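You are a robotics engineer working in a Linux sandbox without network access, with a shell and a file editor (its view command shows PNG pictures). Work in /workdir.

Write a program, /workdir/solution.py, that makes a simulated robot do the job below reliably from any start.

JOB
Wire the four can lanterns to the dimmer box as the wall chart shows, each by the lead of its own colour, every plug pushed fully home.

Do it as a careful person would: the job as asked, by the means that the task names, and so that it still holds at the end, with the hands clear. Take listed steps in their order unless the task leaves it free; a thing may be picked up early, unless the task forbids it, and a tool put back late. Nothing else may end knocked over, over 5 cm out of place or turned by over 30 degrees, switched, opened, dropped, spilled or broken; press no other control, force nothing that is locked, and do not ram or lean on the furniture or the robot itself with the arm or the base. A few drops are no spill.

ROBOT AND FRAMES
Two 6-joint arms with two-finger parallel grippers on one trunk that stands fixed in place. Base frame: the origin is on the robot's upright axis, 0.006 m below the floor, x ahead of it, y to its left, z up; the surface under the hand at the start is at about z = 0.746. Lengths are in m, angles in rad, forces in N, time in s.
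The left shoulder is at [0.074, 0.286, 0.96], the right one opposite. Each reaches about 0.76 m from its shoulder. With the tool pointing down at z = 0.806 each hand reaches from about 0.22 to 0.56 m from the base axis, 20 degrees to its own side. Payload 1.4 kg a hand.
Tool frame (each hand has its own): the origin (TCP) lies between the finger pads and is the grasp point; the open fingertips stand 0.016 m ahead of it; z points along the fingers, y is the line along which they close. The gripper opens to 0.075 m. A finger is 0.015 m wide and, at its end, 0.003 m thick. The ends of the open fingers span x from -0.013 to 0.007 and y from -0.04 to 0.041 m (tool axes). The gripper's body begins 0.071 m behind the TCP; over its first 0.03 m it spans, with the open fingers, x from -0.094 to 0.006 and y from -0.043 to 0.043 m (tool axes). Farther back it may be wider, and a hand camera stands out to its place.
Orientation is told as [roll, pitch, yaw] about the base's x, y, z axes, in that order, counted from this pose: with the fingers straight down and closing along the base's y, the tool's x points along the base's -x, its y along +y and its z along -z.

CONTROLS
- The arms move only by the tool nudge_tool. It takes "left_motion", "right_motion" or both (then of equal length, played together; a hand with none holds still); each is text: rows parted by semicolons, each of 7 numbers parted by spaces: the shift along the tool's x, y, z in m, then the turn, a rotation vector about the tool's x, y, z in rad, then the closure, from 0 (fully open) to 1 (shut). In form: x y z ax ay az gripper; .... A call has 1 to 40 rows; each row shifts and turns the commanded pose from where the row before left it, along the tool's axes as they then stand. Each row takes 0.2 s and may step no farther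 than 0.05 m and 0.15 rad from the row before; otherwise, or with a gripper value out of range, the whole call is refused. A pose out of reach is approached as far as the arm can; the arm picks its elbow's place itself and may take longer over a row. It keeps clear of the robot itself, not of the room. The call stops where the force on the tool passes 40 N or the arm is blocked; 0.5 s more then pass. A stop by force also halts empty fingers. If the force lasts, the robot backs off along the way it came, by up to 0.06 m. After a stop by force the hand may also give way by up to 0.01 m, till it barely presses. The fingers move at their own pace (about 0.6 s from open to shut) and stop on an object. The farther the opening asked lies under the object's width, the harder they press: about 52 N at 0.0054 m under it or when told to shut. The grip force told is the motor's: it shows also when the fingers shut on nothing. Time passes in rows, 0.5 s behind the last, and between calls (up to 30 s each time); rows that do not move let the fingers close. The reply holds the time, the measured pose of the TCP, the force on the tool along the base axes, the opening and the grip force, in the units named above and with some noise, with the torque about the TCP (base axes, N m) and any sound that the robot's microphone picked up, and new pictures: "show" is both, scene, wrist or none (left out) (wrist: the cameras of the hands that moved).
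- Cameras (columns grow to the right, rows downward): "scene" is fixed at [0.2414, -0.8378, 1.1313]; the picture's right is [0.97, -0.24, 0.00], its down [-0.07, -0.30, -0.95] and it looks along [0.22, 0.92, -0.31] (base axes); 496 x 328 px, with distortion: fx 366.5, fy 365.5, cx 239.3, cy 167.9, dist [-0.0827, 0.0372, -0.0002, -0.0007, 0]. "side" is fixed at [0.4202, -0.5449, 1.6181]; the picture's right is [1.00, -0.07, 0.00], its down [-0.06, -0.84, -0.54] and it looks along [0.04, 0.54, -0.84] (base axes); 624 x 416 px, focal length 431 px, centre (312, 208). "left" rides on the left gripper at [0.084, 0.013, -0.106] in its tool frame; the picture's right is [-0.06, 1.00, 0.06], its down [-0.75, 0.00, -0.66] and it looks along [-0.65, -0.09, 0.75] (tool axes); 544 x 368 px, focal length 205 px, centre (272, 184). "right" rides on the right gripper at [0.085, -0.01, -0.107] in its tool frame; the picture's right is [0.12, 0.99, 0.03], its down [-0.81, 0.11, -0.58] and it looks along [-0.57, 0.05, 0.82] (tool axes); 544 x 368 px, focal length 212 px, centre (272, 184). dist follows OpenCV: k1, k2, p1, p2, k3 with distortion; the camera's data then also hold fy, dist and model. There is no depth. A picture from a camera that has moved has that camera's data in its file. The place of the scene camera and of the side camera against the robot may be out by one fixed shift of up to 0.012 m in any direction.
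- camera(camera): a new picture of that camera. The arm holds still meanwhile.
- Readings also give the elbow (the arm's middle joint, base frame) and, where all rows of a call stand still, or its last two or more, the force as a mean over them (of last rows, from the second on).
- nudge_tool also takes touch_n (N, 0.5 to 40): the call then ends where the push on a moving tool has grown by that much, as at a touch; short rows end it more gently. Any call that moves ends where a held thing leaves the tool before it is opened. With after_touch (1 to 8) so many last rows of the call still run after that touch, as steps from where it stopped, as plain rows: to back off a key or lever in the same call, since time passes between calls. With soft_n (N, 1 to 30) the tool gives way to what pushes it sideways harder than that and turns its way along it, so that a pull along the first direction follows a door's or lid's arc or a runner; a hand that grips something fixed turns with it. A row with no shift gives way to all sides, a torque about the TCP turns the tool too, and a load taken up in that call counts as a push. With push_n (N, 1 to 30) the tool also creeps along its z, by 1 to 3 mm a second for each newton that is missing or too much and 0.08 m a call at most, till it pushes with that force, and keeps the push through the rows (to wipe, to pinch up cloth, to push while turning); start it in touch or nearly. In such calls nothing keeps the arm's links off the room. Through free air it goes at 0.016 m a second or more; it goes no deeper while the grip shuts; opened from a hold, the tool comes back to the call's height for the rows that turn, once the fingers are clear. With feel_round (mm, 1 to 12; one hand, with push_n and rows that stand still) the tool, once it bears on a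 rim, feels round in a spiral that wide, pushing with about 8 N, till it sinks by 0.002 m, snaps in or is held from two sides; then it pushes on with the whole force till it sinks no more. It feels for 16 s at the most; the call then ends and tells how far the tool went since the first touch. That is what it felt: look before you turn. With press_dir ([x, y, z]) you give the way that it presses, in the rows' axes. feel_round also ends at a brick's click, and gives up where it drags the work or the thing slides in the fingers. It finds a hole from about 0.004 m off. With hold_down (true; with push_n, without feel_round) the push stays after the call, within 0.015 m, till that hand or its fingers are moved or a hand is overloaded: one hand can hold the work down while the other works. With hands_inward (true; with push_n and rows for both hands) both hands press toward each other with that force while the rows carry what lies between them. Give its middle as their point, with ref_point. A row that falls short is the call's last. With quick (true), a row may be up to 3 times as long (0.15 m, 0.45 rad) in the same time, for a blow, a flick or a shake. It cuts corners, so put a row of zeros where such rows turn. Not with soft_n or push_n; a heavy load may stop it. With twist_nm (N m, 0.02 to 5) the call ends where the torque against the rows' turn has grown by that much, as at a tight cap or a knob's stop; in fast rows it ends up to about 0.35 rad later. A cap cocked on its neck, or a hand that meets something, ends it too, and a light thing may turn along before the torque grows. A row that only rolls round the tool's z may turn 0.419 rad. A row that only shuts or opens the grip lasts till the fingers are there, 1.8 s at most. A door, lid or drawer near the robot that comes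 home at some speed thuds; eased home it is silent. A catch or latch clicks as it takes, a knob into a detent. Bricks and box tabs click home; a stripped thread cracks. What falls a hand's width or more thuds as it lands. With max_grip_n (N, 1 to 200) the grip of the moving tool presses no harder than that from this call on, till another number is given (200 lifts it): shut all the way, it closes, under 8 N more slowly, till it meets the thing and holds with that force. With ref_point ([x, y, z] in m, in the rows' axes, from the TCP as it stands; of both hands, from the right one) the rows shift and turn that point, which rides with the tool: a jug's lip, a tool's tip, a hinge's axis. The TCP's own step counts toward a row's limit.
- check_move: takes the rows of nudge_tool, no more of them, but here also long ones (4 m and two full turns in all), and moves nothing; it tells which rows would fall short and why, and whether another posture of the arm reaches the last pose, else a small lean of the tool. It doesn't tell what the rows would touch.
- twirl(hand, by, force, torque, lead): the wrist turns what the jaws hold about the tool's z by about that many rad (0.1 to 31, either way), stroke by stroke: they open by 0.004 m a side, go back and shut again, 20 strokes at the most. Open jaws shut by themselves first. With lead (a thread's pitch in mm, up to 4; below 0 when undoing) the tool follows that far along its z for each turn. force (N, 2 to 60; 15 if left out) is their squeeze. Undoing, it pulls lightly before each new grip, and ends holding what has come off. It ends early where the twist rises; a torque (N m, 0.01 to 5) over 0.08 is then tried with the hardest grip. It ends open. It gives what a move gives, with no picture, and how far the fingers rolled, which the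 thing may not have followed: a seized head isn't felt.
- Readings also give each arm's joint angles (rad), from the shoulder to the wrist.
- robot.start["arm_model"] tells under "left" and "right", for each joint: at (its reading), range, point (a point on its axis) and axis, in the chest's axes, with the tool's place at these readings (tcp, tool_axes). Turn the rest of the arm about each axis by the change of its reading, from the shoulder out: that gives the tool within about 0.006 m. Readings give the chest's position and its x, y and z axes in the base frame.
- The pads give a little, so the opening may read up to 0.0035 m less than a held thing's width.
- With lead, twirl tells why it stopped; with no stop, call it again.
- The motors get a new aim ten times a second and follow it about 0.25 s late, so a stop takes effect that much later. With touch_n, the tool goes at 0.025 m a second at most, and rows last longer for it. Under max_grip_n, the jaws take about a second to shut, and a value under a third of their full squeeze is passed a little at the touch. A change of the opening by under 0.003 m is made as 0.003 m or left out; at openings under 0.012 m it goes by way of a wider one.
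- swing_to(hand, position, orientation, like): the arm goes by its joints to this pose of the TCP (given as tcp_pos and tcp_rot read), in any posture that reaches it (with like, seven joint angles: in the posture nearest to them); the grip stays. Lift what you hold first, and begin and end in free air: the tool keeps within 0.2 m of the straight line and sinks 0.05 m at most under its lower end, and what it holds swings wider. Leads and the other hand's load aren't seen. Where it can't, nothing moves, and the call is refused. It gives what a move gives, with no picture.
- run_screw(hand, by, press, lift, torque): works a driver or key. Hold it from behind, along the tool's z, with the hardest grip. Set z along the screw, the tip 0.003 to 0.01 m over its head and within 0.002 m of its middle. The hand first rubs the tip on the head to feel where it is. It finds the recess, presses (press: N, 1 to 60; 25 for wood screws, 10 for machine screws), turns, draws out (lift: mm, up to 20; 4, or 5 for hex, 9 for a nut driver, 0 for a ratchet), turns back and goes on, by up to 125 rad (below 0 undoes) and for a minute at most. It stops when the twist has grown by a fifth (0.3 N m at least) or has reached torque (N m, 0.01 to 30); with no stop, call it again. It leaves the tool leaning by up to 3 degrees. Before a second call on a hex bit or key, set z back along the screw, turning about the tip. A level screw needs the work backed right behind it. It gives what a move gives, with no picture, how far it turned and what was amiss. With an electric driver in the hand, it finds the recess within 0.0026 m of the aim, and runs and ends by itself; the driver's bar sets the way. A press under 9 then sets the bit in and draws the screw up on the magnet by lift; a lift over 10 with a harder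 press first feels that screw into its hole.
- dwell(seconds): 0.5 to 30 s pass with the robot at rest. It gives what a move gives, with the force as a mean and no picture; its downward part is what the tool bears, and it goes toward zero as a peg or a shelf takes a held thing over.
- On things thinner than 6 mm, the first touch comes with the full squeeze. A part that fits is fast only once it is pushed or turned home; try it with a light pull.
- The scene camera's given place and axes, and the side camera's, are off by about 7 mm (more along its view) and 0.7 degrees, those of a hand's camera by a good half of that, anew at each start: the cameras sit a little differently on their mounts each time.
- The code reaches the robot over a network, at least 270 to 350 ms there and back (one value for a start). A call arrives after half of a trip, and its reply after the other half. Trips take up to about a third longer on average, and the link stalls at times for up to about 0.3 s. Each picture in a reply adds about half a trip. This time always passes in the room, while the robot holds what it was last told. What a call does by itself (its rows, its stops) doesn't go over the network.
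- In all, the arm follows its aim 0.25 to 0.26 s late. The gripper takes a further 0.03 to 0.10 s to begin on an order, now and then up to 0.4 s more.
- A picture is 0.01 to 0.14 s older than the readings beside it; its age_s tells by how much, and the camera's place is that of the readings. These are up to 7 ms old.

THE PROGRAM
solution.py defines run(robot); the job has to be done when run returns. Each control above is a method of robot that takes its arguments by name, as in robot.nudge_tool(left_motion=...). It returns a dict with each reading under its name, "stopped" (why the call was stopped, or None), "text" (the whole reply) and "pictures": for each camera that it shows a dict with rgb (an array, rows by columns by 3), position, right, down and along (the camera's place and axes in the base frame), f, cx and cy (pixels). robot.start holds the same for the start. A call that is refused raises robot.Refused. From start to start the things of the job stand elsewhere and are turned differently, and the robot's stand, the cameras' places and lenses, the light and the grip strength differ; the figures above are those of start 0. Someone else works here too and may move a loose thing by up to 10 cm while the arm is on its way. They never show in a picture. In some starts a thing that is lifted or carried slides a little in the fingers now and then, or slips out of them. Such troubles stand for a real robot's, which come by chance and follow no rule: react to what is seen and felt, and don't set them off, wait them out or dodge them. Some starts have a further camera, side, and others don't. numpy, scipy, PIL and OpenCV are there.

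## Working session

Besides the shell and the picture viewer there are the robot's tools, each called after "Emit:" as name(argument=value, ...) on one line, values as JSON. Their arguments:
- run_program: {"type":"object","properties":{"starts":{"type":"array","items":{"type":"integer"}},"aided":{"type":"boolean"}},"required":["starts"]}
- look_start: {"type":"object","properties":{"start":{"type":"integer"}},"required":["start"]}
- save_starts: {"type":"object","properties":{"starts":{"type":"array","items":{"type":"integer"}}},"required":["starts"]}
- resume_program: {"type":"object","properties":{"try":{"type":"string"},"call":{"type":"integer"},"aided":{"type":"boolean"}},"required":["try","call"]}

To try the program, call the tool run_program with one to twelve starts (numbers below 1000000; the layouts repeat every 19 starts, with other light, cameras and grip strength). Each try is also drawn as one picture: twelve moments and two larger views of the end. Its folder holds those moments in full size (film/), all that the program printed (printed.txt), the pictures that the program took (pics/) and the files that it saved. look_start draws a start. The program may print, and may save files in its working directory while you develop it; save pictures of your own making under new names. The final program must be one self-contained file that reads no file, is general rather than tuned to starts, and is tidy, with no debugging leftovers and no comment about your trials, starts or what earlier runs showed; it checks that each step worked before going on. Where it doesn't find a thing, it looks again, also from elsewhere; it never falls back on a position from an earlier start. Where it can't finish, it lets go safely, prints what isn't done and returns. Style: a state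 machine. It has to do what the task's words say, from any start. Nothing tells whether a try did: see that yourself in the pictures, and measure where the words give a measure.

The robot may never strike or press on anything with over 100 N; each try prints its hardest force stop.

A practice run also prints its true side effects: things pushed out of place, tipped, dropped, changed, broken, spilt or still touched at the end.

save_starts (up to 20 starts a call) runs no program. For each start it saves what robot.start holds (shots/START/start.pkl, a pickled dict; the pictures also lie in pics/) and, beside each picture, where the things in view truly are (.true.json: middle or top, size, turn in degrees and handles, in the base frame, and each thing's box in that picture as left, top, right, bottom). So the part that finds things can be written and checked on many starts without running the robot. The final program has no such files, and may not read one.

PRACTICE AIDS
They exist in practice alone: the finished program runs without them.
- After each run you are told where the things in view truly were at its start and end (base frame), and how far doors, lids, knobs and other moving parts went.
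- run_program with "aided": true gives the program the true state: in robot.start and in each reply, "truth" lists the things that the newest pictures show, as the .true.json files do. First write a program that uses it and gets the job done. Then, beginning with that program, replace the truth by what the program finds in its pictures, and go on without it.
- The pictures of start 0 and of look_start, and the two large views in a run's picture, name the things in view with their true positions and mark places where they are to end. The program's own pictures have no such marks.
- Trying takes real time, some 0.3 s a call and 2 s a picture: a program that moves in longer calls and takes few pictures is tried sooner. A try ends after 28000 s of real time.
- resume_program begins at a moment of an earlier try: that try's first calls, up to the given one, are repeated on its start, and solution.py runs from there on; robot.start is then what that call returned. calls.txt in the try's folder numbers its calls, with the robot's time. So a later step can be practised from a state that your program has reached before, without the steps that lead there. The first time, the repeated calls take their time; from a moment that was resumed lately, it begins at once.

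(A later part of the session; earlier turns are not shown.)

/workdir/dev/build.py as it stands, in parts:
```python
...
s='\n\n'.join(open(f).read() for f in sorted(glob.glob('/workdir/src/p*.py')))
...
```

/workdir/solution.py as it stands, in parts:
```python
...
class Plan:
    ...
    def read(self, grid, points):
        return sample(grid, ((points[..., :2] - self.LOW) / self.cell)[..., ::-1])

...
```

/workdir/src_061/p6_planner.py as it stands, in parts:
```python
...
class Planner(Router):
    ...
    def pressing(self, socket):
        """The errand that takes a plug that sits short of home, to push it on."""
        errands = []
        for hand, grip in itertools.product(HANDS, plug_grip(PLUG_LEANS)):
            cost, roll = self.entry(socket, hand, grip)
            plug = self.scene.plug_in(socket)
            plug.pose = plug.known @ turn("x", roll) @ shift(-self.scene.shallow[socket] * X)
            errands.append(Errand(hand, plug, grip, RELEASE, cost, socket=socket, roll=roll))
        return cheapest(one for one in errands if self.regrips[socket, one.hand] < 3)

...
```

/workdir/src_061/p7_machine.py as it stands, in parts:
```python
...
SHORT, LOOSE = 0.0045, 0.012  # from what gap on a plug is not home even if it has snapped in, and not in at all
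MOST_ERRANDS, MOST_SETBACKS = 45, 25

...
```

```bash
cd /workdir && cat dev/log.py && cat src/p0_head.py && cat src/p5_arm.py
```

```text
# ---- dev logging tail
import os,sys,time,pickle,traceback,copy
os.environ['OMP_NUM_THREADS']='1'; cv2.setNumThreads(1)
np.set_printoptions(precision=1,suppress=True,linewidth=200)
class Spy:
    def __init__(s,r): s.r=r; s.start=r.start; s.Refused=r.Refused; s.n=0; s.t=0; s.truth=r.start.get('truth')
    def __getattr__(s,name):
        def call(**k):
            s.n+=1; r=getattr(s.r,name)(**k); s.t=r.get('time_s',s.t)
            if name=='camera':
                s.truth=r.get('truth'); TRUTH[s.n]=s.truth
            for l in r['text'].split('\n'):
                if l.startswith(('heard','stopped')) or 'out of reach' in l: print('   !',s.n,l[:250])
            return r
        return call
MOVES=[]; TRUTH={}
def hook(cls,name,after=None,before=None):
    f=getattr(cls,name)
    def g(self,*a,**k):
        b=before(self,*a,**k) if before else None
        r=f(self,*a,**k)
        try: after and after(self,r,b,*a,**k)
        except Exception as e: print('hook error',name,e)
        return r
    setattr(cls,name,g)
def desc(t): return f'{t} {np.round(t.place[:2]*1000).astype(int)} {np.degrees(t.heading):.0f}'
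def sk(s): return s.colour[0]+'LB'[s.on_box]
def snapshot(W):
    S=copy.copy(W.scene); S.close_ups=[]
    D={k:v for k,v in W.__dict__.items() if k not in('robot','scene','planner','arms','views')}
    D.update(scene=S,planner={k:v for k,v in W.planner.__dict__.items() if k not in('scene','lanes',)},arms={h:{k:v for k,v in a.__dict__.items() if k not in('robot','scene')} for h,a in W.arms.items()})
    return D
def state_in(name):
    def before(W):
        print(f'[{W.robot.n}] t{W.robot.t:.0f} r{time.time()-T0:.0f} {name}')
        if name in('choose','look','finish','line_up','recover'): pickle.dump(snapshot(W),open(f'snap_{W.robot.n}.pkl','wb'))
    return before
def chosen(W,r,b):
    e=W.errand
    if e and r!=State.FINISH: print(' =>',W.robot.n,e.hand,desc(e.thing),'->',sk(e.socket) if e.socket else (np.round(place_of(e.goal)[:2]*1000).tolist(),round(np.degrees(heading_of(e.goal)))),f'cost {e.cost:.2f} lean {np.arccos(-e.grip[2,2]):.2f} hd {np.degrees(np.arctan2(-e.grip[0,1],e.grip[1,1])):.0f} roll {e.roll} open {e.opening}'+(f' skew {rotation_of(e.skew)}' if e.skew is not None and abs(rotation_of(e.skew)).max()>.01 else ''))
def install():
    import types
    m=types.ModuleType('sol'); m.__dict__.update(globals()); sys.modules['sol']=m
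    for v in list(globals().values()):
        if isinstance(v,type) and v.__module__==__name__: v.__module__='sol'
    for st in State: hook(Wiring,st.name.lower(),before=state_in(st.name.lower()))
    hook(Wiring,'choose',after=chosen)
    hook(Arm,'take',after=lambda a,r,b,reply:MOVES.append((a.hand,a.robot.n,None,None,a.readings,getattr(a,'command',None),a.opening,a.force)))
    hook(Wiring,'shut',after=lambda W,r,b,g:print(f'    shut [{W.robot.n}]',place_of(W.errand.grip@g)[:1]*1000,'w',W.arm.opening))
    def held(W,r,b,view=None):
        if view: print(f'    held [{W.robot.n}] {W.slides[-1][0]*1000:.1f} {np.degrees(W.slides[-1][1]):.1f} w',W.arm.opening)
    hook(Wiring,'check_hold',after=held)
    hook(Wiring,'carry',after=lambda W,r,b,p:print(f'    carry [{W.robot.n}] lag',place_of(W.arm.tool-p)*1000))
    hook(Wiring,'find_face',before=lambda W:print('    from',W.reached()*1000))
    hook(Wiring,'sway',after=lambda W,r,b,h,f:print('    sway',len(h),f,r*1000))
    hook(Wiring,'in_hole',after=lambda W,r,b,w:print(f'    tip [{W.robot.n}]',W.reached()*1000,'' if r else 'MISS'))
    hook(Wiring,'twist',before=lambda W,*a:W.reached(),after=lambda W,r,b,f,g:print(f'    twist',g,'d',(W.reached()-b)*1000,'F',W.arm.force@W.mouth[:3,:3]))
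    hook(Scene,'gaps',after=lambda S,r,b,v:print('    gaps',len(v),' '.join(f'{sk(s)} {g*1000:.1f}' for s,g in r.items())))
    hook(Scene,'spot_plugs',after=lambda S,r,b,v:len(S.plugs)!=len(S.pending) and print('    plugs',len(v),''.join(p.colour[0] for p in S.plugs),'of',''.join(s.colour[0] for s in S.pending)))
    def upd(S,r,b,views):
        o=[f'{t.colour} {(t.place-place_of(p))[:2]*1000} {np.degrees(wrap(t.heading-heading_of(p))):.0f}' for t,p in zip(S.standing,b) if length(t.place-place_of(p))>.006 or abs(wrap(t.heading-heading_of(p)))>.08]
        if o: print('    update',len(views),o,r)
    hook(Scene,'update',before=lambda S,v:[t.pose for t in S.standing],after=upd)
    hook(Wiring,'glance',before=lambda W,*a:[t.pose for t in W.scene.standing],after=lambda W,r,b,*a:upd(W.scene,'',b,[r]))
def restore(W,f):
    D=pickle.load(open(f,'rb')); S=D.pop('scene')
    W.scene.__dict__.update(S.__dict__); W.planner.__dict__.update(D.pop('planner'))
    for h,a in D.pop('arms').items(): W.arms[h].__dict__.update(a)
    W.__dict__.update(D); W.robot.n=int(f.split('_')[-1][:-4])
def body(W): W.run()
MOST_SETBACKS=9; MOST_ERRANDS=26
def run(robot):
    global T0; T0=time.time(); install()
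    o=sys.stdout; sys.stdout=open('out.txt','w',buffering=1)
    try: W=Wiring(Spy(robot)); body(W)
    except Exception: traceback.print_exc(file=sys.stdout); print('CRASH',file=o)
    finally: pickle.dump(MOVES,open('moves.pkl','wb')); pickle.dump(TRUTH,open('truth.pkl','wb')); sys.stdout=o
    print('seated',len(W.scene.seated),'errands',W.errands,'setbacks',W.setbacks)
"""Wires the four can lanterns to the dimmer box as the wall chart shows.

The hand cameras survey the table, which also calibrates the arms, and read the chart. A state machine
then takes one plug after the other by its sides, lines it up with its socket by sight and works it in
with a twisting push until it snaps home. A lantern is set aside only where the hand needs the room.

Poses are 4 x 4 matrices in the base frame. Lengths are in m, angles in rad, forces in N.
"""
import copy
import itertools
from collections import Counter
from dataclasses import dataclass, replace
from enum import Enum, auto
from typing import NamedTuple

import cv2
import numpy as np
from scipy import ndimage, sparse
from scipy.spatial.transform import Rotation

COLOURS = ("red", "yellow", "green", "blue")
HANDS = ("left", "right")
X, Y, Z = np.eye(3)
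CORNERS = np.array(list(itertools.product((-1, 1), repeat=3)))


class Setback(Exception):
    """A step did not work. The state machine frees the hands, looks again and plans anew."""
# ---------------------------------------------------------------- the arms

STIFFNESS = np.array([80, 80, 80, 13, 10, 10.0])  # N m a rad
SAG = np.array([0, 2, 3.6, 1.8, 0, 0]) / 1000  # by how much each joint sinks under its aim
FRICTION = np.array([5.5, 1, 1, 9, 11.3, 10.5]) / 1000  # by how much each joint trails its aim
REACH_FRICTION = np.array([0, 58, 50, 83, 0, 0]) / 1000  # and how much more for each m that it holds the hand out
LEVERS = np.array([0.5, 0.4, 0.4, 0.25, 0.25, 0.25])  # about how far the hand moves for a rad of each joint
WIDEST = 0.075


def between(start, goal, stride):
    """Evenly spaced joint angles from after the start up to the goal."""
    return np.linspace(start, goal, 2 + int(length((goal - start) * LEVERS) / stride))[1:]


def yielding(hand, q, force, point=(0, 0, 0)):
    """By how much the aim must lie beyond the joints for a point in the tool's axes to press with a force."""
    slopes = jacobian(hand, q, apply(forward(hand, q), point))[..., :3]
    return np.einsum("...jk,...k->...j", slopes, force) / STIFFNESS


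class Arm:
    """Drives one arm by its true joint angles, allowing for its soft joints and their friction."""

    def __init__(self, robot, hand, scene):
        self.robot, self.hand, self.scene = robot, hand, scene
        self.closure, self.squeeze, self.weight, self.snapped = 0.0, 200, 0.0, False
        self.take(robot.start)
        self.command = self.readings

    def take(self, reply):
        pose = shift(reply[f"{self.hand}_tcp_pos"])
        pose[:3, :3] = Rotation.from_euler("xyz", reply[f"{self.hand}_tcp_rot"]).as_matrix()
        self.readings = inverse(self.hand, pose @ FINGERS_DOWN)
        if np.isnan(self.readings).any():
            self.readings = np.delete(reply[f"{self.hand}_joint angles"], 2)
        self.opening = reply[f"{self.hand}_width"]
        self.force = np.array(reply[f"{self.hand}_wrist_force"])
        self.snapped |= "snap" in str(reply.get("heard"))

    @property
    def q(self):
        return self.readings + self.scene.offsets[self.hand]

    @property
    def aim(self):
        return self.command + self.scene.offsets[self.hand]

    @property
    def tool(self):
        return forward(self.hand, self.q)

    def reset_aim(self):
        """Gives the arm an absolute aim, so that the rows after it start from a known pose."""
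        pose = forward(self.hand, self.readings)
        angles = Rotation.from_matrix((pose @ FINGERS_DOWN)[:3, :3]).as_euler("xyz")
        try:
            reply = self.robot.swing_to(hand=self.hand, position=place_of(pose).tolist(), orientation=angles.tolist())
        except self.robot.Refused:
            return
        self.command = self.readings
        self.take(reply)

    def drive(self, aims):
        """Leads the aim through these joint angles, a row for each, and lets the arm come to rest."""
        path = [self.command]
        for command in np.clip(aims - self.scene.offsets[self.hand], JOINT_LOW + 0.004, JOINT_HIGH - 0.004):
            step = np.linalg.inv(forward(self.hand, path[-1])) @ forward(self.hand, command)
            rows = 1 + int(max(length(place_of(step)) / 0.046, length(rotation_of(step)) / 0.14))
            path.extend(np.linspace(path[-1], command, rows + 1)[1:])
        poses = forward(self.hand, np.array(path + path[-1:]))
        rows = [" ".join(f"{value:.6f}" for value in (*place_of(step), *rotation_of(step), self.closure))
                for step in np.linalg.inv(poses[:-1]) @ poses[1:]]
        self.command = path[-1]
        for first in range(0, len(rows), 40):
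            motion = {f"{self.hand}_motion": ";".join(rows[first:first + 40])}
            reply = self.robot.nudge_tool(**motion, show="none", max_grip_n=self.squeeze)
            self.take(reply)
            if reply["stopped"] or "out of reach" in reply["text"]:
                self.command = self.readings
                raise Setback(f"the {self.hand} arm stopped: {reply['stopped'] or 'it could not go that far'}")

    def ease_into(self, aims):
        self.drive([*between(self.aim, aims[0], 0.012), *aims[1:]])

    def load(self, q):
        """By how much the aim must lie beyond the joints to hold up the arm and what it carries."""
        return yielding(self.hand, q, self.weight * Z) - SAG

    def friction(self, q):
        tool, pivots, _ = chain(self.hand, q)
        reach = length((apply(tool, (-0.044, 0, -0.12)) - pivots)[:, :2])
        return FRICTION + REACH_FRICTION * reach + 0.15 * abs(yielding(self.hand, q, self.weight * Z))

    def bear(self, weight):
        """Takes up this weight where the hand is, and lets off any other push."""
        self.weight = weight
        self.ease_into([self.q + self.load(self.q)])

    def follow(self, waypoints, stride, lag=None):
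        """Moves through the waypoints, slowing at the end. It gives up where the hand is held back by over the lag."""
        path = np.vstack([self.q] + [between(a, b, stride) for a, b in itertools.pairwise([self.q, *waypoints])])
        if length((path[-1] - path[-2]) * LEVERS) > 0.008:
            path = np.vstack([path[:-1], path[-1] + np.outer((0.3, 0), path[-2] - path[-1])])
        aims, ways = [], ((self.aim - self.q - self.load(self.q)) / self.friction(self.q)).clip(-1, 1)
        for before, q in itertools.pairwise(path):
            ways = np.where(abs(q - before) > 0.002 / len(path), np.sign(q - before), ways)
            aims.append(q + self.load(q) + ways * self.friction(q))
        for rows in np.array_split(np.arange(len(aims)), 1 + len(aims) // 5 if lag else 1):
            self.drive(np.array(aims)[rows])
            if lag and length(place_of(self.tool - forward(self.hand, path[rows[-1] + 1]))) > lag:
                raise Setback(f"something holds the {self.hand} hand back")

    def solve(self, pose):
        q = inverse(self.hand, pose)
        if slack_of(q - self.scene.offsets[self.hand]).min() < -0.08:
            raise Setback(f"the {self.hand} arm does not reach that far")
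        return q

    def move(self, *poses, stride=0.015):
        self.follow(self.solve(np.array(poses)), stride)

    def press(self, poses, point, forces):
        """Goes through the poses, a row for each, while a point in the tool's axes presses with these forces."""
        q = self.solve(poses)
        ways = (np.diff(q, axis=0, prepend=q[:1]) * len(q) / 0.02).clip(-1, 1)
        self.ease_into(q - SAG + yielding(self.hand, q, forces, point) + 0.75 * ways * self.friction(q[0]))

    def set_fingers(self, opening, squeeze=200):
        self.closure, self.squeeze = 1 - opening / WIDEST, squeeze
        self.drive([self.aim])
```

```bash
cd /workdir && sed -i 's/self.regrips\[socket, one.hand\] < 3)/self.regrips[socket, one.hand] < MOST_REGRIPS)/' src/p6_planner.py && sed -i 's/^LEAD_SPAN = 0.355 .*/&\nMOST_REGRIPS = 5  # how often a hand takes a plug anew to push it on/' src/p6_planner.py && sed -i 's/^MOST_ERRANDS, MOST_SETBACKS = 45, 25/MOST_ERRANDS, MOST_SETBACKS = 70, 25/' src/p7_machine.py && diff -r src src_061; python3 dev/build.py final && python3 -c "
import ast;s=open('solution.py').read();ast.parse(s)
print([i+1 for i,l in enumerate(s.split('\n')) if len(l)>120]); print(s[-300:])" && grep -n "open(\|pickle\|truth\|imwrite" solution.py
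```

```text
diff -r src/p6_planner.py src_061/p6_planner.py
85d84
< MOST_REGRIPS = 5  # how often a hand takes a plug anew to push it on
260c259
<         return cheapest(one for one in errands if self.regrips[socket, one.hand] < MOST_REGRIPS)
---
>         return cheapest(one for one in errands if self.regrips[socket, one.hand] < 3)
diff -r src/p7_machine.py src_061/p7_machine.py
20c20
< MOST_ERRANDS, MOST_SETBACKS = 70, 25
---
> MOST_ERRANDS, MOST_SETBACKS = 45, 25
2311 lines
[]
ar: {setback}")
        for socket in self.scene.undone:
            print(f"Not done: the {socket.colour} lead is not home in the {'box' if socket.on_box else 'lantern'}.")
        if not self.scene.undone:
            print("All four lanterns are wired.")


def run(robot):
    Wiring(robot).run()

785:    """Where everything is, and how each arm's readings differ from the truth."""
```

Emit:
run_program(starts=[1140,1141,1142,1143,1144,1145,1146,1147,1148,1149])

```text
start 1140: the program ran to its end; ended at 1450 s after 573 calls; force stops 0; side effects: none; picture: runs/066_start1140/film.png
truly, at the start (base frame, m): green lead middle [0.277, -0.073, 0.748]; green plug middle [0.262, 0.149, 0.752], turned -49.0 degrees; green plug middle [0.297, -0.294, 0.752], turned -118.0 degrees; red lead middle [0.292, 0.013, 0.75]; red plug middle [0.349, 0.225, 0.752], turned -158.0 degrees; red plug middle [0.368, -0.16, 0.752], turned 8.0 degrees; blue lead middle [0.484, 0.119, 0.748]; blue plug middle [0.502, 0.337, 0.752], turned -23.0 degrees; blue plug middle [0.438, -0.106, 0.752], turned 141.0 degrees; yellow lead middle [0.401, -0.141, 0.748]; yellow plug middle [0.326, 0.062, 0.752], turned -39.0 degrees; yellow plug middle [0.475, -0.346, 0.752], turned -41.0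 degrees; red can lantern middle [0.428, 0.224, 0.832], turned -77.0 degrees; dimmer box middle [0.538, -0.063, 0.785], turned -66.0 degrees; yellow can lantern middle [0.543, 0.134, 0.832], turned -65.0 degrees; green can lantern middle [0.592, -0.215, 0.832], turned -52.0 degrees
truly, at the end (base frame, m): green lead middle [0.411, -0.175, 0.765]; green plug middle [0.458, -0.038, 0.785], turned -26.0 degrees; green plug middle [0.547, -0.25, 0.785], turned -171.0 degrees; red lead middle [0.352, 0.06, 0.76]; red plug middle [0.384, 0.242, 0.785], turned 98.0 degrees; red plug middle [0.473, -0.072, 0.785], turned 150.0 degrees; blue lead middle [0.458, -0.166, 0.767]; blue plug middle [0.489, -0.106, 0.786], turned 157.0 degrees; blue plug middle [0.559, -0.334, 0.785], turned 118.0 degrees; yellow lead middle [0.433, -0.088, 0.763]; yellow plug middle [0.523, 0.087, 0.785], turned -41.0 degrees; yellow plug middle [0.504, -0.14, 0.785], turned 119.0 degrees; red can lantern middle [0.439, 0.255, 0.832], turned -77.0 degrees; blue can lantern middle [0.597, -0.376, 0.832], turned -139.0 degrees; green can lantern middle [0.592, -0.215, 0.832], turned -52.0 degrees; yellow can lantern middle [0.56, 0.129, 0.832], turned -42.0 degrees
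The chart shows these outlets: {'red': 2, 'yellow': 4, 'green': 1, 'blue': 3}
All four lanterns are wired.

start 1141: the program ran to its end; ended at 1570 s after 644 calls; force stops 0; side effects: none; picture: runs/066_start1141/film.png
truly, at the start (base frame, m): green lead middle [0.257, 0.048, 0.751]; green plug middle [0.324, 0.247, 0.754], turned -136.0 degrees; green plug middle [0.299, -0.153, 0.754], turned -46.0 degrees; red lead middle [0.48, 0.104, 0.753]; red plug middle [0.431, 0.297, 0.754], turned -90.0 degrees; red plug middle [0.479, -0.11, 0.755], turned -100.0 degrees; blue lead middle [0.466, 0.157, 0.753]; blue plug middle [0.47, 0.371, 0.754], turned 11.0 degrees; blue plug middle [0.38, -0.045, 0.754], turned 160.0 degrees; yellow lead middle [0.449, -0.015, 0.752]; yellow plug middle [0.49, 0.21, 0.755], turned -109.0 degrees; yellow plug middle [0.428, -0.244, 0.754], turned 13.0 degrees; blue can lantern middle [0.611, -0.256, 0.831], turned -126.0 degrees
truly, at the end (base frame, m): green lead middle [0.468, -0.017, 0.766]; green plug middle [0.534, 0.108, 0.786], turned 67.0 degrees; green plug middle [0.603, -0.13, 0.786], turned 139.0 degrees; red lead middle [0.464, 0.16, 0.768]; red plug middle [0.54, 0.33, 0.786], turned -35.0 degrees; red plug middle [0.52, 0.075, 0.787], turned 40.0 degrees; blue lead middle [0.456, -0.076, 0.769]; blue plug middle [0.506, 0.041, 0.786], turned 33.0 degrees; blue plug middle [0.566, -0.224, 0.786], turned 62.0 degrees; yellow lead middle [0.433, 0.08, 0.768]; yellow plug middle [0.527, 0.208, 0.787], turned 107.0 degrees; yellow plug middle [0.493, 0.008, 0.786], turned 80.0 degrees; red can lantern middle [0.59, 0.352, 0.831], turned -67.0 degrees; yellow can lantern middle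 [0.58, 0.222, 0.831], turned -75.0 degrees; blue can lantern middle [0.611, -0.256, 0.831], turned -126.0 degrees
The chart shows these outlets: {'red': 2, 'yellow': 4, 'green': 1, 'blue': 3}
All four lanterns are wired.

start 1142: the program ran to its end; ended at 1542 s after 608 calls; force stops 0; side effects: none; picture: runs/066_start1142/film.png
truly, at the start (base frame, m): green lead middle [0.345, 0.243, 0.751]; green plug middle [0.276, 0.436, 0.754], turned -82.0 degrees; green plug middle [0.44, 0.046, 0.754], turned -68.0 degrees; red lead middle [0.299, 0.03, 0.752]; red plug middle [0.355, 0.238, 0.755], turned -114.0 degrees; red plug middle [0.315, -0.194, 0.754], turned -9.0 degrees; blue lead middle [0.238, 0.105, 0.751]; blue plug middle [0.269, 0.259, 0.754], turned 151.0 degrees; blue plug middle [0.346, -0.085, 0.754], turned -24.0 degrees; yellow lead middle [0.413, -0.034, 0.75]; yellow plug middle [0.387, 0.193, 0.754], turned 66.0 degrees; yellow plug middle [0.457, -0.258, 0.754], turned -106.0 degrees; yellow can lantern middle [0.489, 0.249, 0.83], turned -58.0 degrees; dimmer box middle [0.561, 0.084, 0.786], turned -120.0 degrees; red can lantern middle [0.495, 0.399, 0.83], turned -60.0 degrees; green can lantern middle [0.579, -0.096, 0.83], turned -33.0 degrees
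truly, at the end (base frame, m): green lead middle [0.473, 0.014, 0.767]; green plug middle [0.536, 0.16, 0.786], turned -117.0 degrees; green plug middle [0.525, -0.116, 0.785], turned -33.0 degrees; red lead middle [0.38, 0.243, 0.762]; red plug middle [0.448, 0.372, 0.786], turned -19.0 degrees; red plug middle [0.518, 0.13, 0.785], turned 127.0 degrees; blue lead middle [0.432, 0.004, 0.762]; blue plug middle [0.5, 0.099, 0.785], turned 58.0 degrees; blue plug middle [0.51, -0.186, 0.785], turned -144.0 degrees; yellow lead middle [0.427, 0.118, 0.761]; yellow plug middle [0.488, 0.258, 0.785], turned 124.0 degrees; yellow plug middle [0.481, 0.069, 0.786], turned 60.0 degrees; red can lantern middle [0.495, 0.399, 0.83], turned -59.0 degrees; yellow can lantern middle [0.533, 0.288, 0.83], turned -56.0 degrees; blue can lantern middle [0.547, -0.226, 0.83], turned -138.0 degrees
The chart shows these outlets: {'red': 2, 'yellow': 4, 'green': 1, 'blue': 3}
PICK: the green plug lies the other way round
All four lanterns are wired.

start 1143: the program ran to its end; ended at 1965 s after 785 calls; force stops 0; side effects: none; picture: runs/066_start1143/film.png
truly, at the start (base frame, m): green lead middle [0.206, -0.007, 0.738]; green plug middle [0.319, 0.179, 0.742], turned -64.0 degrees; green plug middle [0.202, -0.216, 0.742], turned -108.0 degrees; red lead middle [0.326, -0.125, 0.738]; red plug middle [0.318, 0.08, 0.742], turned -58.0 degrees; red plug middle [0.226, -0.309, 0.742], turned -90.0 degrees; blue lead middle [0.357, -0.004, 0.738]; blue plug middle [0.344, 0.222, 0.742], turned -136.0 degrees; blue plug middle [0.335, -0.232, 0.742], turned 4.0 degrees; yellow lead middle [0.36, -0.12, 0.738]; yellow plug middle [0.381, 0.108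, 0.742], turned 159.0 degrees; yellow plug middle [0.333, -0.347, 0.742], turned -16.0 degrees; green can lantern middle [0.455, -0.264, 0.816], turned -67.0 degrees; yellow can lantern middle [0.499, 0.02, 0.816], turned -92.0 degrees; blue can lantern middle [0.42, -0.467, 0.816], turned -151.0 degrees; red can lantern middle [0.491, 0.195, 0.816], turned -113.0 degrees
truly, at the end (base frame, m): green lead middle [0.358, -0.206, 0.751]; green plug middle [0.486, -0.081, 0.772], turned -50.0 degrees; green plug middle [0.422, -0.326, 0.766], turned -68.0 degrees; red lead middle [0.399, 0.043, 0.759]; red plug middle [0.442, 0.214, 0.772], turned 68.0 degrees; red plug middle [0.489, -0.116, 0.772], turned 162.0 degrees; blue lead middle [0.394, -0.225, 0.755]; blue plug middle [0.491, -0.151, 0.773], turned 94.0 degrees; blue plug middle [0.399, -0.425, 0.772], turned -152.0 degrees; yellow lead middle [0.376, -0.114, 0.747]; yellow plug middle [0.446, 0.021, 0.772], turned -30.0 degrees; yellow plug middle [0.494, -0.186, 0.773], turned 105.0 degrees; blue can lantern middle [0.424, -0.472, 0.816], turned -152.0 degrees; green can lantern middle [0.477, -0.303, 0.816], turned -68.0 degrees; red can lantern middle [0.492, 0.194, 0.816], turned -112.0 degrees; dimmer box middle [0.549, -0.129, 0.773], turned -86.0 degrees
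The chart shows these outlets: {'red': 2, 'yellow': 4, 'green': 1, 'blue': 3}
PICK: the fingers do not get astride the red plug
All four lanterns are wired.

start 1144: the program ran to its end; ended at 1686 s after 663 calls; force stops 0; side effects: none; picture: runs/066_start1144/film.png
truly, at the start (base frame, m): green lead middle [0.356, -0.007, 0.745]; green plug middle [0.336, 0.206, 0.748], turned -68.0 degrees; green plug middle [0.397, -0.213, 0.748], turned -41.0 degrees; red lead middle [0.406, -0.07, 0.745]; red plug middle [0.493, 0.126, 0.748], turned -138.0 degrees; red plug middle [0.319, -0.274, 0.748], turned -87.0 degrees; blue lead middle [0.471, -0.007, 0.744]; blue plug middle [0.442, 0.221, 0.748], turned 169.0 degrees; blue plug middle [0.5, -0.234, 0.748], turned -84.0 degrees; yellow lead middle [0.486, -0.195, 0.744]; yellow plug middle [0.532, 0.029, 0.748], turned 73.0 degrees; yellow plug middle [0.442, -0.421, 0.748], turned 177.0 degrees; dimmer box middle [0.528, -0.107, 0.782], turned -100.0 degrees; blue can lantern middle [0.535, -0.443, 0.823], turned -101.0 degrees; green can lantern middle [0.602, -0.301, 0.823], turned -92.0 degrees; red can lantern middle [0.599, 0.177, 0.823], turned -96.0 degrees
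truly, at the end (base frame, m): green lead middle [0.431, -0.178, 0.757]; green plug middle [0.518, -0.052, 0.779], turned 33.0 degrees; green plug middle [0.548, -0.3, 0.779], turned 170.0 degrees; red lead middle [0.448, 0.022, 0.761]; red plug middle [0.546, 0.183, 0.779], turned -60.0 degrees; red plug middle [0.511, -0.087, 0.779], turned 74.0 degrees; blue lead middle [0.4, -0.269, 0.751]; blue plug middle [0.438, -0.079, 0.751], turned -131.0 degrees; blue plug middle [0.486, -0.436, 0.779], turned 167.0 degrees; yellow lead middle [0.445, -0.074, 0.757]; yellow plug middle [0.588, 0.035, 0.779], turned 83.0 degrees; yellow plug middle [0.497, -0.157, 0.779], turned 108.0 degrees; blue can lantern middle [0.54, -0.445, 0.823], turned -99.0 degrees; green can lantern middle [0.602, -0.302, 0.823], turned -92.0 degrees; red can lantern middle [0.6, 0.177, 0.823], turned -97.0 degrees
The chart shows these outlets: {'red': 2, 'yellow': 4, 'green': 1, 'blue': 3}
LINE_UP: the blue plug is not held well
LAY: something holds the right hand back
Not done: the blue lead is not home in the box.

start 1145: the program ran to its end; ended at 1681 s after 655 calls; force stops 0; side effects: none; picture: runs/066_start1145/film.png
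truly, at the start (base frame, m): green lead middle [0.233, -0.012, 0.749]; green plug middle [0.251, 0.195, 0.753], turned -71.0 degrees; green plug middle [0.263, -0.228, 0.753], turned 82.0 degrees; red lead middle [0.336, -0.114, 0.749]; red plug middle [0.292, 0.093, 0.753], turned -71.0 degrees; red plug middle [0.325, -0.324, 0.753], turned -124.0 degrees; blue lead middle [0.465, 0.033, 0.749]; blue plug middle [0.449, 0.262, 0.753], turned 95.0 degrees; blue plug middle [0.48, -0.196, 0.753], turned 89.0 degrees; yellow lead middle [0.402, -0.2, 0.749]; yellow plug middle [0.412, 0.011, 0.753], turned 177.0 degrees; yellow plug middle [0.503, -0.386, 0.753], turned 51.0 degrees; blue can lantern middle [0.521, -0.285, 0.829], turned -32.0 degrees; yellow can lantern middle [0.472, 0.16, 0.831], turned -85.0 degrees; dimmer box middle [0.514, -0.042, 0.785], turned -86.0 degrees; green can lantern middle [0.653, -0.157, 0.829], turned -146.0 degrees
truly, at the end (base frame, m): green lead middle [0.442, -0.105, 0.764]; green plug middle [0.473, 0.01, 0.784], turned -51.0 degrees; green plug middle [0.612, -0.198, 0.784], turned 156.0 degrees; red lead middle [0.429, 0.101, 0.763]; red plug middle [0.562, 0.242, 0.784], turned -95.0 degrees; red plug middle [0.475, -0.026, 0.784], turned 150.0 degrees; blue lead middle [0.435, -0.231, 0.758]; blue plug middle [0.477, -0.062, 0.785], turned -86.0 degrees; blue plug middle [0.522, -0.337, 0.785], turned 178.0 degrees; yellow lead middle [0.381, 0.043, 0.762]; yellow plug middle [0.459, 0.154, 0.785], turned 93.0 degrees; yellow plug middle [0.48, -0.098, 0.784], turned 167.0 degrees; blue can lantern middle [0.553, -0.291, 0.829], turned -35.0 degrees; yellow can lantern middle [0.513, 0.158, 0.829], turned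 -86.0 degrees; red can lantern middle [0.617, 0.237, 0.829], turned -96.0 degrees
The chart shows these outlets: {'red': 2, 'yellow': 4, 'green': 1, 'blue': 3}
All four lanterns are wired.

start 1146: the program ran to its end; ended at 2005 s after 754 calls; force stops 0; side effects: none; picture: runs/066_start1146/film.png
truly, at the start (base frame, m): green lead middle [0.29, -0.053, 0.746]; green plug middle [0.339, 0.138, 0.75], turned -106.0 degrees; green plug middle [0.32, -0.241, 0.75], turned -69.0 degrees; red lead middle [0.388, 0.053, 0.746]; red plug middle [0.425, 0.265, 0.75], turned -137.0 degrees; red plug middle [0.355, -0.16, 0.75], turned -45.0 degrees; blue lead middle [0.432, 0.016, 0.746]; blue plug middle [0.495, 0.233, 0.75], turned 115.0 degrees; blue plug middle [0.413, -0.213, 0.75], turned 133.0 degrees; yellow lead middle [0.493, -0.074, 0.746]; yellow plug middle [0.502, 0.155, 0.75], turned -133.0 degrees; yellow plug middle [0.448, -0.28, 0.75], turned -91.0 degrees; yellow can lantern middle [0.569, 0.187, 0.83], turned -89.0 degrees; green can lantern middle [0.565, -0.185, 0.83], turned -44.0 degrees; red can lantern middle [0.546, 0.333, 0.83], turned -103.0 degrees; blue can lantern middle [0.541, -0.346, 0.83], turned -116.0 degrees
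truly, at the end (base frame, m): green lead middle [0.482, -0.159, 0.76]; green plug middle [0.558, -0.02, 0.783], turned -1.0 degrees; green plug middle [0.605, -0.239, 0.782], turned 146.0 degrees; red lead middle [0.509, 0.103, 0.768]; red plug middle [0.508, 0.296, 0.783], turned -79.0 degrees; red plug middle [0.592, -0.037, 0.783], turned 155.0 degrees; blue lead middle [0.474, -0.18, 0.76]; blue plug middle [0.625, -0.054, 0.783], turned 21.0 degrees; blue plug middle [0.49, -0.321, 0.783], turned 36.0 degrees; yellow lead middle [0.528, 0.022, 0.756]; yellow plug middle [0.512, 0.188, 0.783], turned -32.0 degrees; yellow plug middle [0.659, -0.07, 0.783], turned 155.0 degrees; blue can lantern middle [0.541, -0.346, 0.83], turned -116.0 degrees; red can lantern middle [0.564, 0.305, 0.83], turned -81.0 degrees; yellow can lantern middle [0.569, 0.188, 0.83], turned -90.0 degrees; green can lantern middle [0.655, -0.266, 0.83], turned -118.0 degrees
The chart shows these outlets: {'red': 2, 'yellow': 4, 'green': 1, 'blue': 3}
LINE_UP: the yellow lantern does not show its socket
All four lanterns are wired.

start 1147: the program ran to its end; ended at 1474 s after 597 calls; force stops 0; side effects: none; picture: runs/066_start1147/film.png
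truly, at the start (base frame, m): green lead middle [0.294, 0.12, 0.739]; green plug middle [0.317, 0.327, 0.742], turned -77.0 degrees; green plug middle [0.277, -0.075, 0.742], turned -62.0 degrees; red lead middle [0.388, -0.156, 0.74]; red plug middle [0.355, 0.068, 0.742], turned -86.0 degrees; red plug middle [0.413, -0.381, 0.742], turned -151.0 degrees; blue lead middle [0.348, 0.001, 0.739]; blue plug middle [0.386, 0.179, 0.742], turned -114.0 degrees; blue plug middle [0.359, -0.208, 0.742], turned -155.0 degrees; yellow lead middle [0.414, -0.076, 0.739]; yellow plug middle [0.435, 0.152, 0.742], turned -104.0 degrees; yellow plug middle [0.395, -0.304, 0.742], turned -117.0 degrees; yellow can lantern middle [0.564, 0.135, 0.817], turned -100.0 degrees; dimmer box middle [0.532, -0.037, 0.773], turned -104.0 degrees; blue can lantern middle [0.546, -0.255, 0.817], turned -53.0 degrees; red can lantern middle [0.585, 0.244, 0.817], turned -20.0 degrees
truly, at the end (base frame, m): green lead middle [0.37, -0.116, 0.752]; green plug middle [0.489, 0.029, 0.773], turned -41.0 degrees; green plug middle [0.386, -0.319, 0.773], turned 59.0 degrees; red lead middle [0.413, 0.097, 0.77]; red plug middle [0.519, 0.234, 0.773], turned -132.0 degrees; red plug middle [0.48, -0.005, 0.773], turned 92.0 degrees; blue lead middle [0.44, -0.127, 0.761]; blue plug middle [0.471, -0.039, 0.773], turned -76.0 degrees; blue plug middle [0.504, -0.288, 0.773], turned 139.0 degrees; yellow lead middle [0.395, 0.079, 0.751]; yellow plug middle [0.512, 0.144, 0.773], turned 76.0 degrees; yellow plug middle [0.462, -0.073, 0.773], turned 157.0 degrees; green can lantern middle [0.428, -0.352, 0.817], turned -128.0 degrees; blue can lantern middle [0.546, -0.255, 0.817], turned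 -52.0 degrees; red can lantern middle [0.556, 0.272, 0.817], turned -43.0 degrees; yellow can lantern middle [0.565, 0.135, 0.817], turned -100.0 degrees
The chart shows these outlets: {'red': 2, 'yellow': 4, 'green': 1, 'blue': 3}
All four lanterns are wired.

start 1148: the program ran to its end; ended at 1294 s after 521 calls; force stops 0; side effects: none; picture: runs/066_start1148/film.png
truly, at the start (base frame, m): green lead middle [0.262, 0.014, 0.735]; green plug middle [0.357, 0.199, 0.739], turned -120.0 degrees; green plug middle [0.295, -0.195, 0.739], turned -53.0 degrees; red lead middle [0.408, -0.096, 0.735]; red plug middle [0.389, 0.121, 0.739], turned 60.0 degrees; red plug middle [0.468, -0.302, 0.739], turned 11.0 degrees; blue lead middle [0.371, -0.038, 0.737]; blue plug middle [0.388, 0.17, 0.739], turned -39.0 degrees; blue plug middle [0.352, -0.251, 0.739], turned 110.0 degrees; yellow lead middle [0.462, -0.119, 0.735]; yellow plug middle [0.425, 0.107, 0.739], turned -100.0 degrees; yellow plug middle [0.499, -0.345, 0.739], turned -98.0 degrees; red can lantern middle [0.445, 0.248, 0.814], turned -94.0 degrees; green can lantern middle [0.608, -0.221, 0.814], turned -86.0 degrees; dimmer box middle [0.555, -0.049, 0.77], turned -41.0 degrees; blue can lantern middle [0.589, -0.358, 0.814], turned -43.0 degrees
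truly, at the end (base frame, m): green lead middle [0.442, -0.213, 0.749]; green plug middle [0.475, -0.058, 0.77], turned 5.0 degrees; green plug middle [0.573, -0.227, 0.77], turned 163.0 degrees; red lead middle [0.428, 0.035, 0.755]; red plug middle [0.433, 0.236, 0.77], turned 103.0 degrees; red plug middle [0.502, -0.081, 0.77], turned 138.0 degrees; blue lead middle [0.469, -0.256, 0.751]; blue plug middle [0.527, -0.104, 0.77], turned -41.0 degrees; blue plug middle [0.552, -0.396, 0.77], turned 147.0 degrees; yellow lead middle [0.454, -0.019, 0.746]; yellow plug middle [0.517, 0.121, 0.77], turned 63.0 degrees; yellow plug middle [0.554, -0.128, 0.77], turned 166.0 degrees; red can lantern middle [0.483, 0.255, 0.814], turned -70.0 degrees; blue can lantern middle [0.589, -0.358, 0.814], turned -44.0 degrees; green can lantern middle [0.626, -0.221, 0.814], turned -83.0 degrees
The chart shows these outlets: {'red': 2, 'yellow': 4, 'green': 1, 'blue': 3}
All four lanterns are wired.

start 1149: the program ran to its end; ended at 1274 s after 505 calls; force stops 0; side effects: none; picture: runs/066_start1149/film.png
truly, at the start (base frame, m): green lead middle [0.397, 0.18, 0.739]; green plug middle [0.349, 0.398, 0.743], turned -66.0 degrees; green plug middle [0.489, -0.016, 0.743], turned -105.0 degrees; red lead middle [0.37, -0.127, 0.74]; red plug middle [0.291, 0.089, 0.743], turned -49.0 degrees; red plug middle [0.435, -0.347, 0.743], turned 136.0 degrees; blue lead middle [0.318, 0.064, 0.74]; blue plug middle [0.277, 0.279, 0.743], turned -72.0 degrees; blue plug middle [0.272, -0.154, 0.743], turned -136.0 degrees; yellow lead middle [0.372, -0.021, 0.741]; yellow plug middle [0.419, 0.182, 0.743], turned -151.0 degrees; yellow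 plug middle [0.361, -0.243, 0.743], turned -91.0 degrees; red can lantern middle [0.458, 0.257, 0.82], turned -53.0 degrees; green can lantern middle [0.538, -0.156, 0.82], turned -96.0 degrees; yellow can lantern middle [0.581, 0.171, 0.82], turned -110.0 degrees; dimmer box middle [0.571, 0.003, 0.775], turned -98.0 degrees
truly, at the end (base frame, m): green lead middle [0.394, -0.018, 0.752]; green plug middle [0.519, 0.067, 0.775], turned -31.0 degrees; green plug middle [0.484, -0.149, 0.775], turned 144.0 degrees; red lead middle [0.365, 0.126, 0.754]; red plug middle [0.423, 0.27, 0.775], turned 122.0 degrees; red plug middle [0.514, 0.031, 0.775], turned 164.0 degrees; blue lead middle [0.427, -0.152, 0.756]; blue plug middle [0.508, -0.005, 0.775], turned 14.0 degrees; blue plug middle [0.528, -0.298, 0.774], turned 165.0 degrees; yellow lead middle [0.411, 0.085, 0.752]; yellow plug middle [0.529, 0.189, 0.775], turned 69.0 degrees; yellow plug middle [0.503, -0.04, 0.775], turned 147.0 degrees; red can lantern middle [0.468, 0.303, 0.82], turned -53.0 degrees; blue can lantern middle [0.583, -0.29, 0.82], turned -82.0 degrees; green can lantern middle [0.538, -0.155, 0.82], turned -97.0 degrees; yellow can lantern middle [0.58, 0.171, 0.82], turned -110.0 degrees
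The chart shows these outlets: {'red': 2, 'yellow': 4, 'green': 1, 'blue': 3}
All four lanterns are wired.
```

```bash
cd /workdir && ls runs/066_start1143 runs/066_start1143/film; ls runs/066_start1143/pics | tail -30; cat dev/pics.py; cat dev/judge.py
```

```text
runs/066_start1143:
calls.txt
film
film.png
pics
printed.txt
solution.py

runs/066_start1143/film:
00_0s.png
01_54s.png
02_115s.png
03_175s.png
04_286s.png
05_458s.png
06_702s.png
07_914s.png
08_1126s.png
09_1320s.png
10_1629s.png
11_1965s.png
788_left.json
788_left.png
790_left.json
790_left.png
792_right.json
792_right.png
794_right.json
794_right.png
797_right.json
797_right.png
800_left.json
800_left.png
802_left.json
802_left.png
804_left.json
804_left.png
810_right.json
810_right.png
836_right.json
836_right.png
838_right.json
838_right.png
840_right.json
840_right.png
842_left.json
842_left.png
844_left.json
844_left.png
846_left.json
846_left.png
"""pics.py run k1 k2 ... : fitted pictures"""
from rp import *
from draw import draw
import sys
ims=[];N=[]
for a in sys.argv[1:]:
    if 'start' in a: R=Run(a); continue
    if a[0]=='m': ims.append(cv2.resize(draw(R.snap(int(a[1:]))['scene'])[40:],(381,258))); N.append(a); continue
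    k=min(k for k in R.M if k>=int(a)); S=R.snap(k)['scene']; v=R.view(k,S); S.track([v],[],(.025,.015),play=.01); sg=S.track([v],[]); ims.append(full(v,S,z=.7)); N.append(k)
mont(ims,4,'../view/a.png',N)
"""true gaps at the end of aided runs, against what the program read"""
from bench import *
import sys
for name in names(*sys.argv[1:]):
    R=Run(name); T=pickle.load(open(R.d+'/truth.pkl','rb')); ks=sorted(T); P={}; P0={}; pl={}
    for k in ks[:14]:
        for t in T[k]: P0[t['name']]=t
    for k in ks[-6:]:
        for t in T[k]:
            if 'plug' in t['name']: pl[t['name'],*np.round(np.array(t['centre'][:2])/.02)]=t
            P[t['name']]=t
    S=R.snap(9999)['scene']; g=[l for l in open(R.d+'/out.txt') if 'gaps' in l][-1].split()[2:]; g=dict(zip(g[::2],g[1::2]))
    s=np.mean([t['size'][2] for n,t in P.items() if 'lantern' in n])/.167; o=''
    for so in S.seated:
        h=P['dimmer box' if so.on_box else so.colour+' can lantern']; hd=np.radians(h['yaw']); hd+=round(wrap(S.holder(so).heading-hd)/(np.pi/2))*np.pi/2
        c=[t for t in pl.values() if t['name'].startswith(so.colour)]
        t=min(c,key=lambda t:length(t['centre']-S.plug_in(so).place)); l=apply(np.linalg.inv(level(h['centre'],hd)),t['centre'])
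        k=so.colour[0]+'LB'[so.on_box]
        o+=f" {k} {(-l[0]-s*((.048 if so.on_box else .041)+.0138))*1000:.1f}/{g[k]}"+(f"(t{t['tilt']})" if abs(t['tilt']-90)>3 else '')
    mv=[f"{n.split()[0]} {length(np.subtract(t['centre'],P0[n]['centre']))*1000:.0f}/{np.degrees(wrap(np.radians(t['yaw']-P0[n]['yaw']))):.0f}" for n,t in P.items() if ('lantern' in n or 'box' in n) and (length(np.subtract(t['centre'],P0[n]['centre']))>.03 or abs(wrap(np.radians(t['yaw']-P0[n]['yaw'])))>.35)]
    print(name[-3:],o,mv)
```

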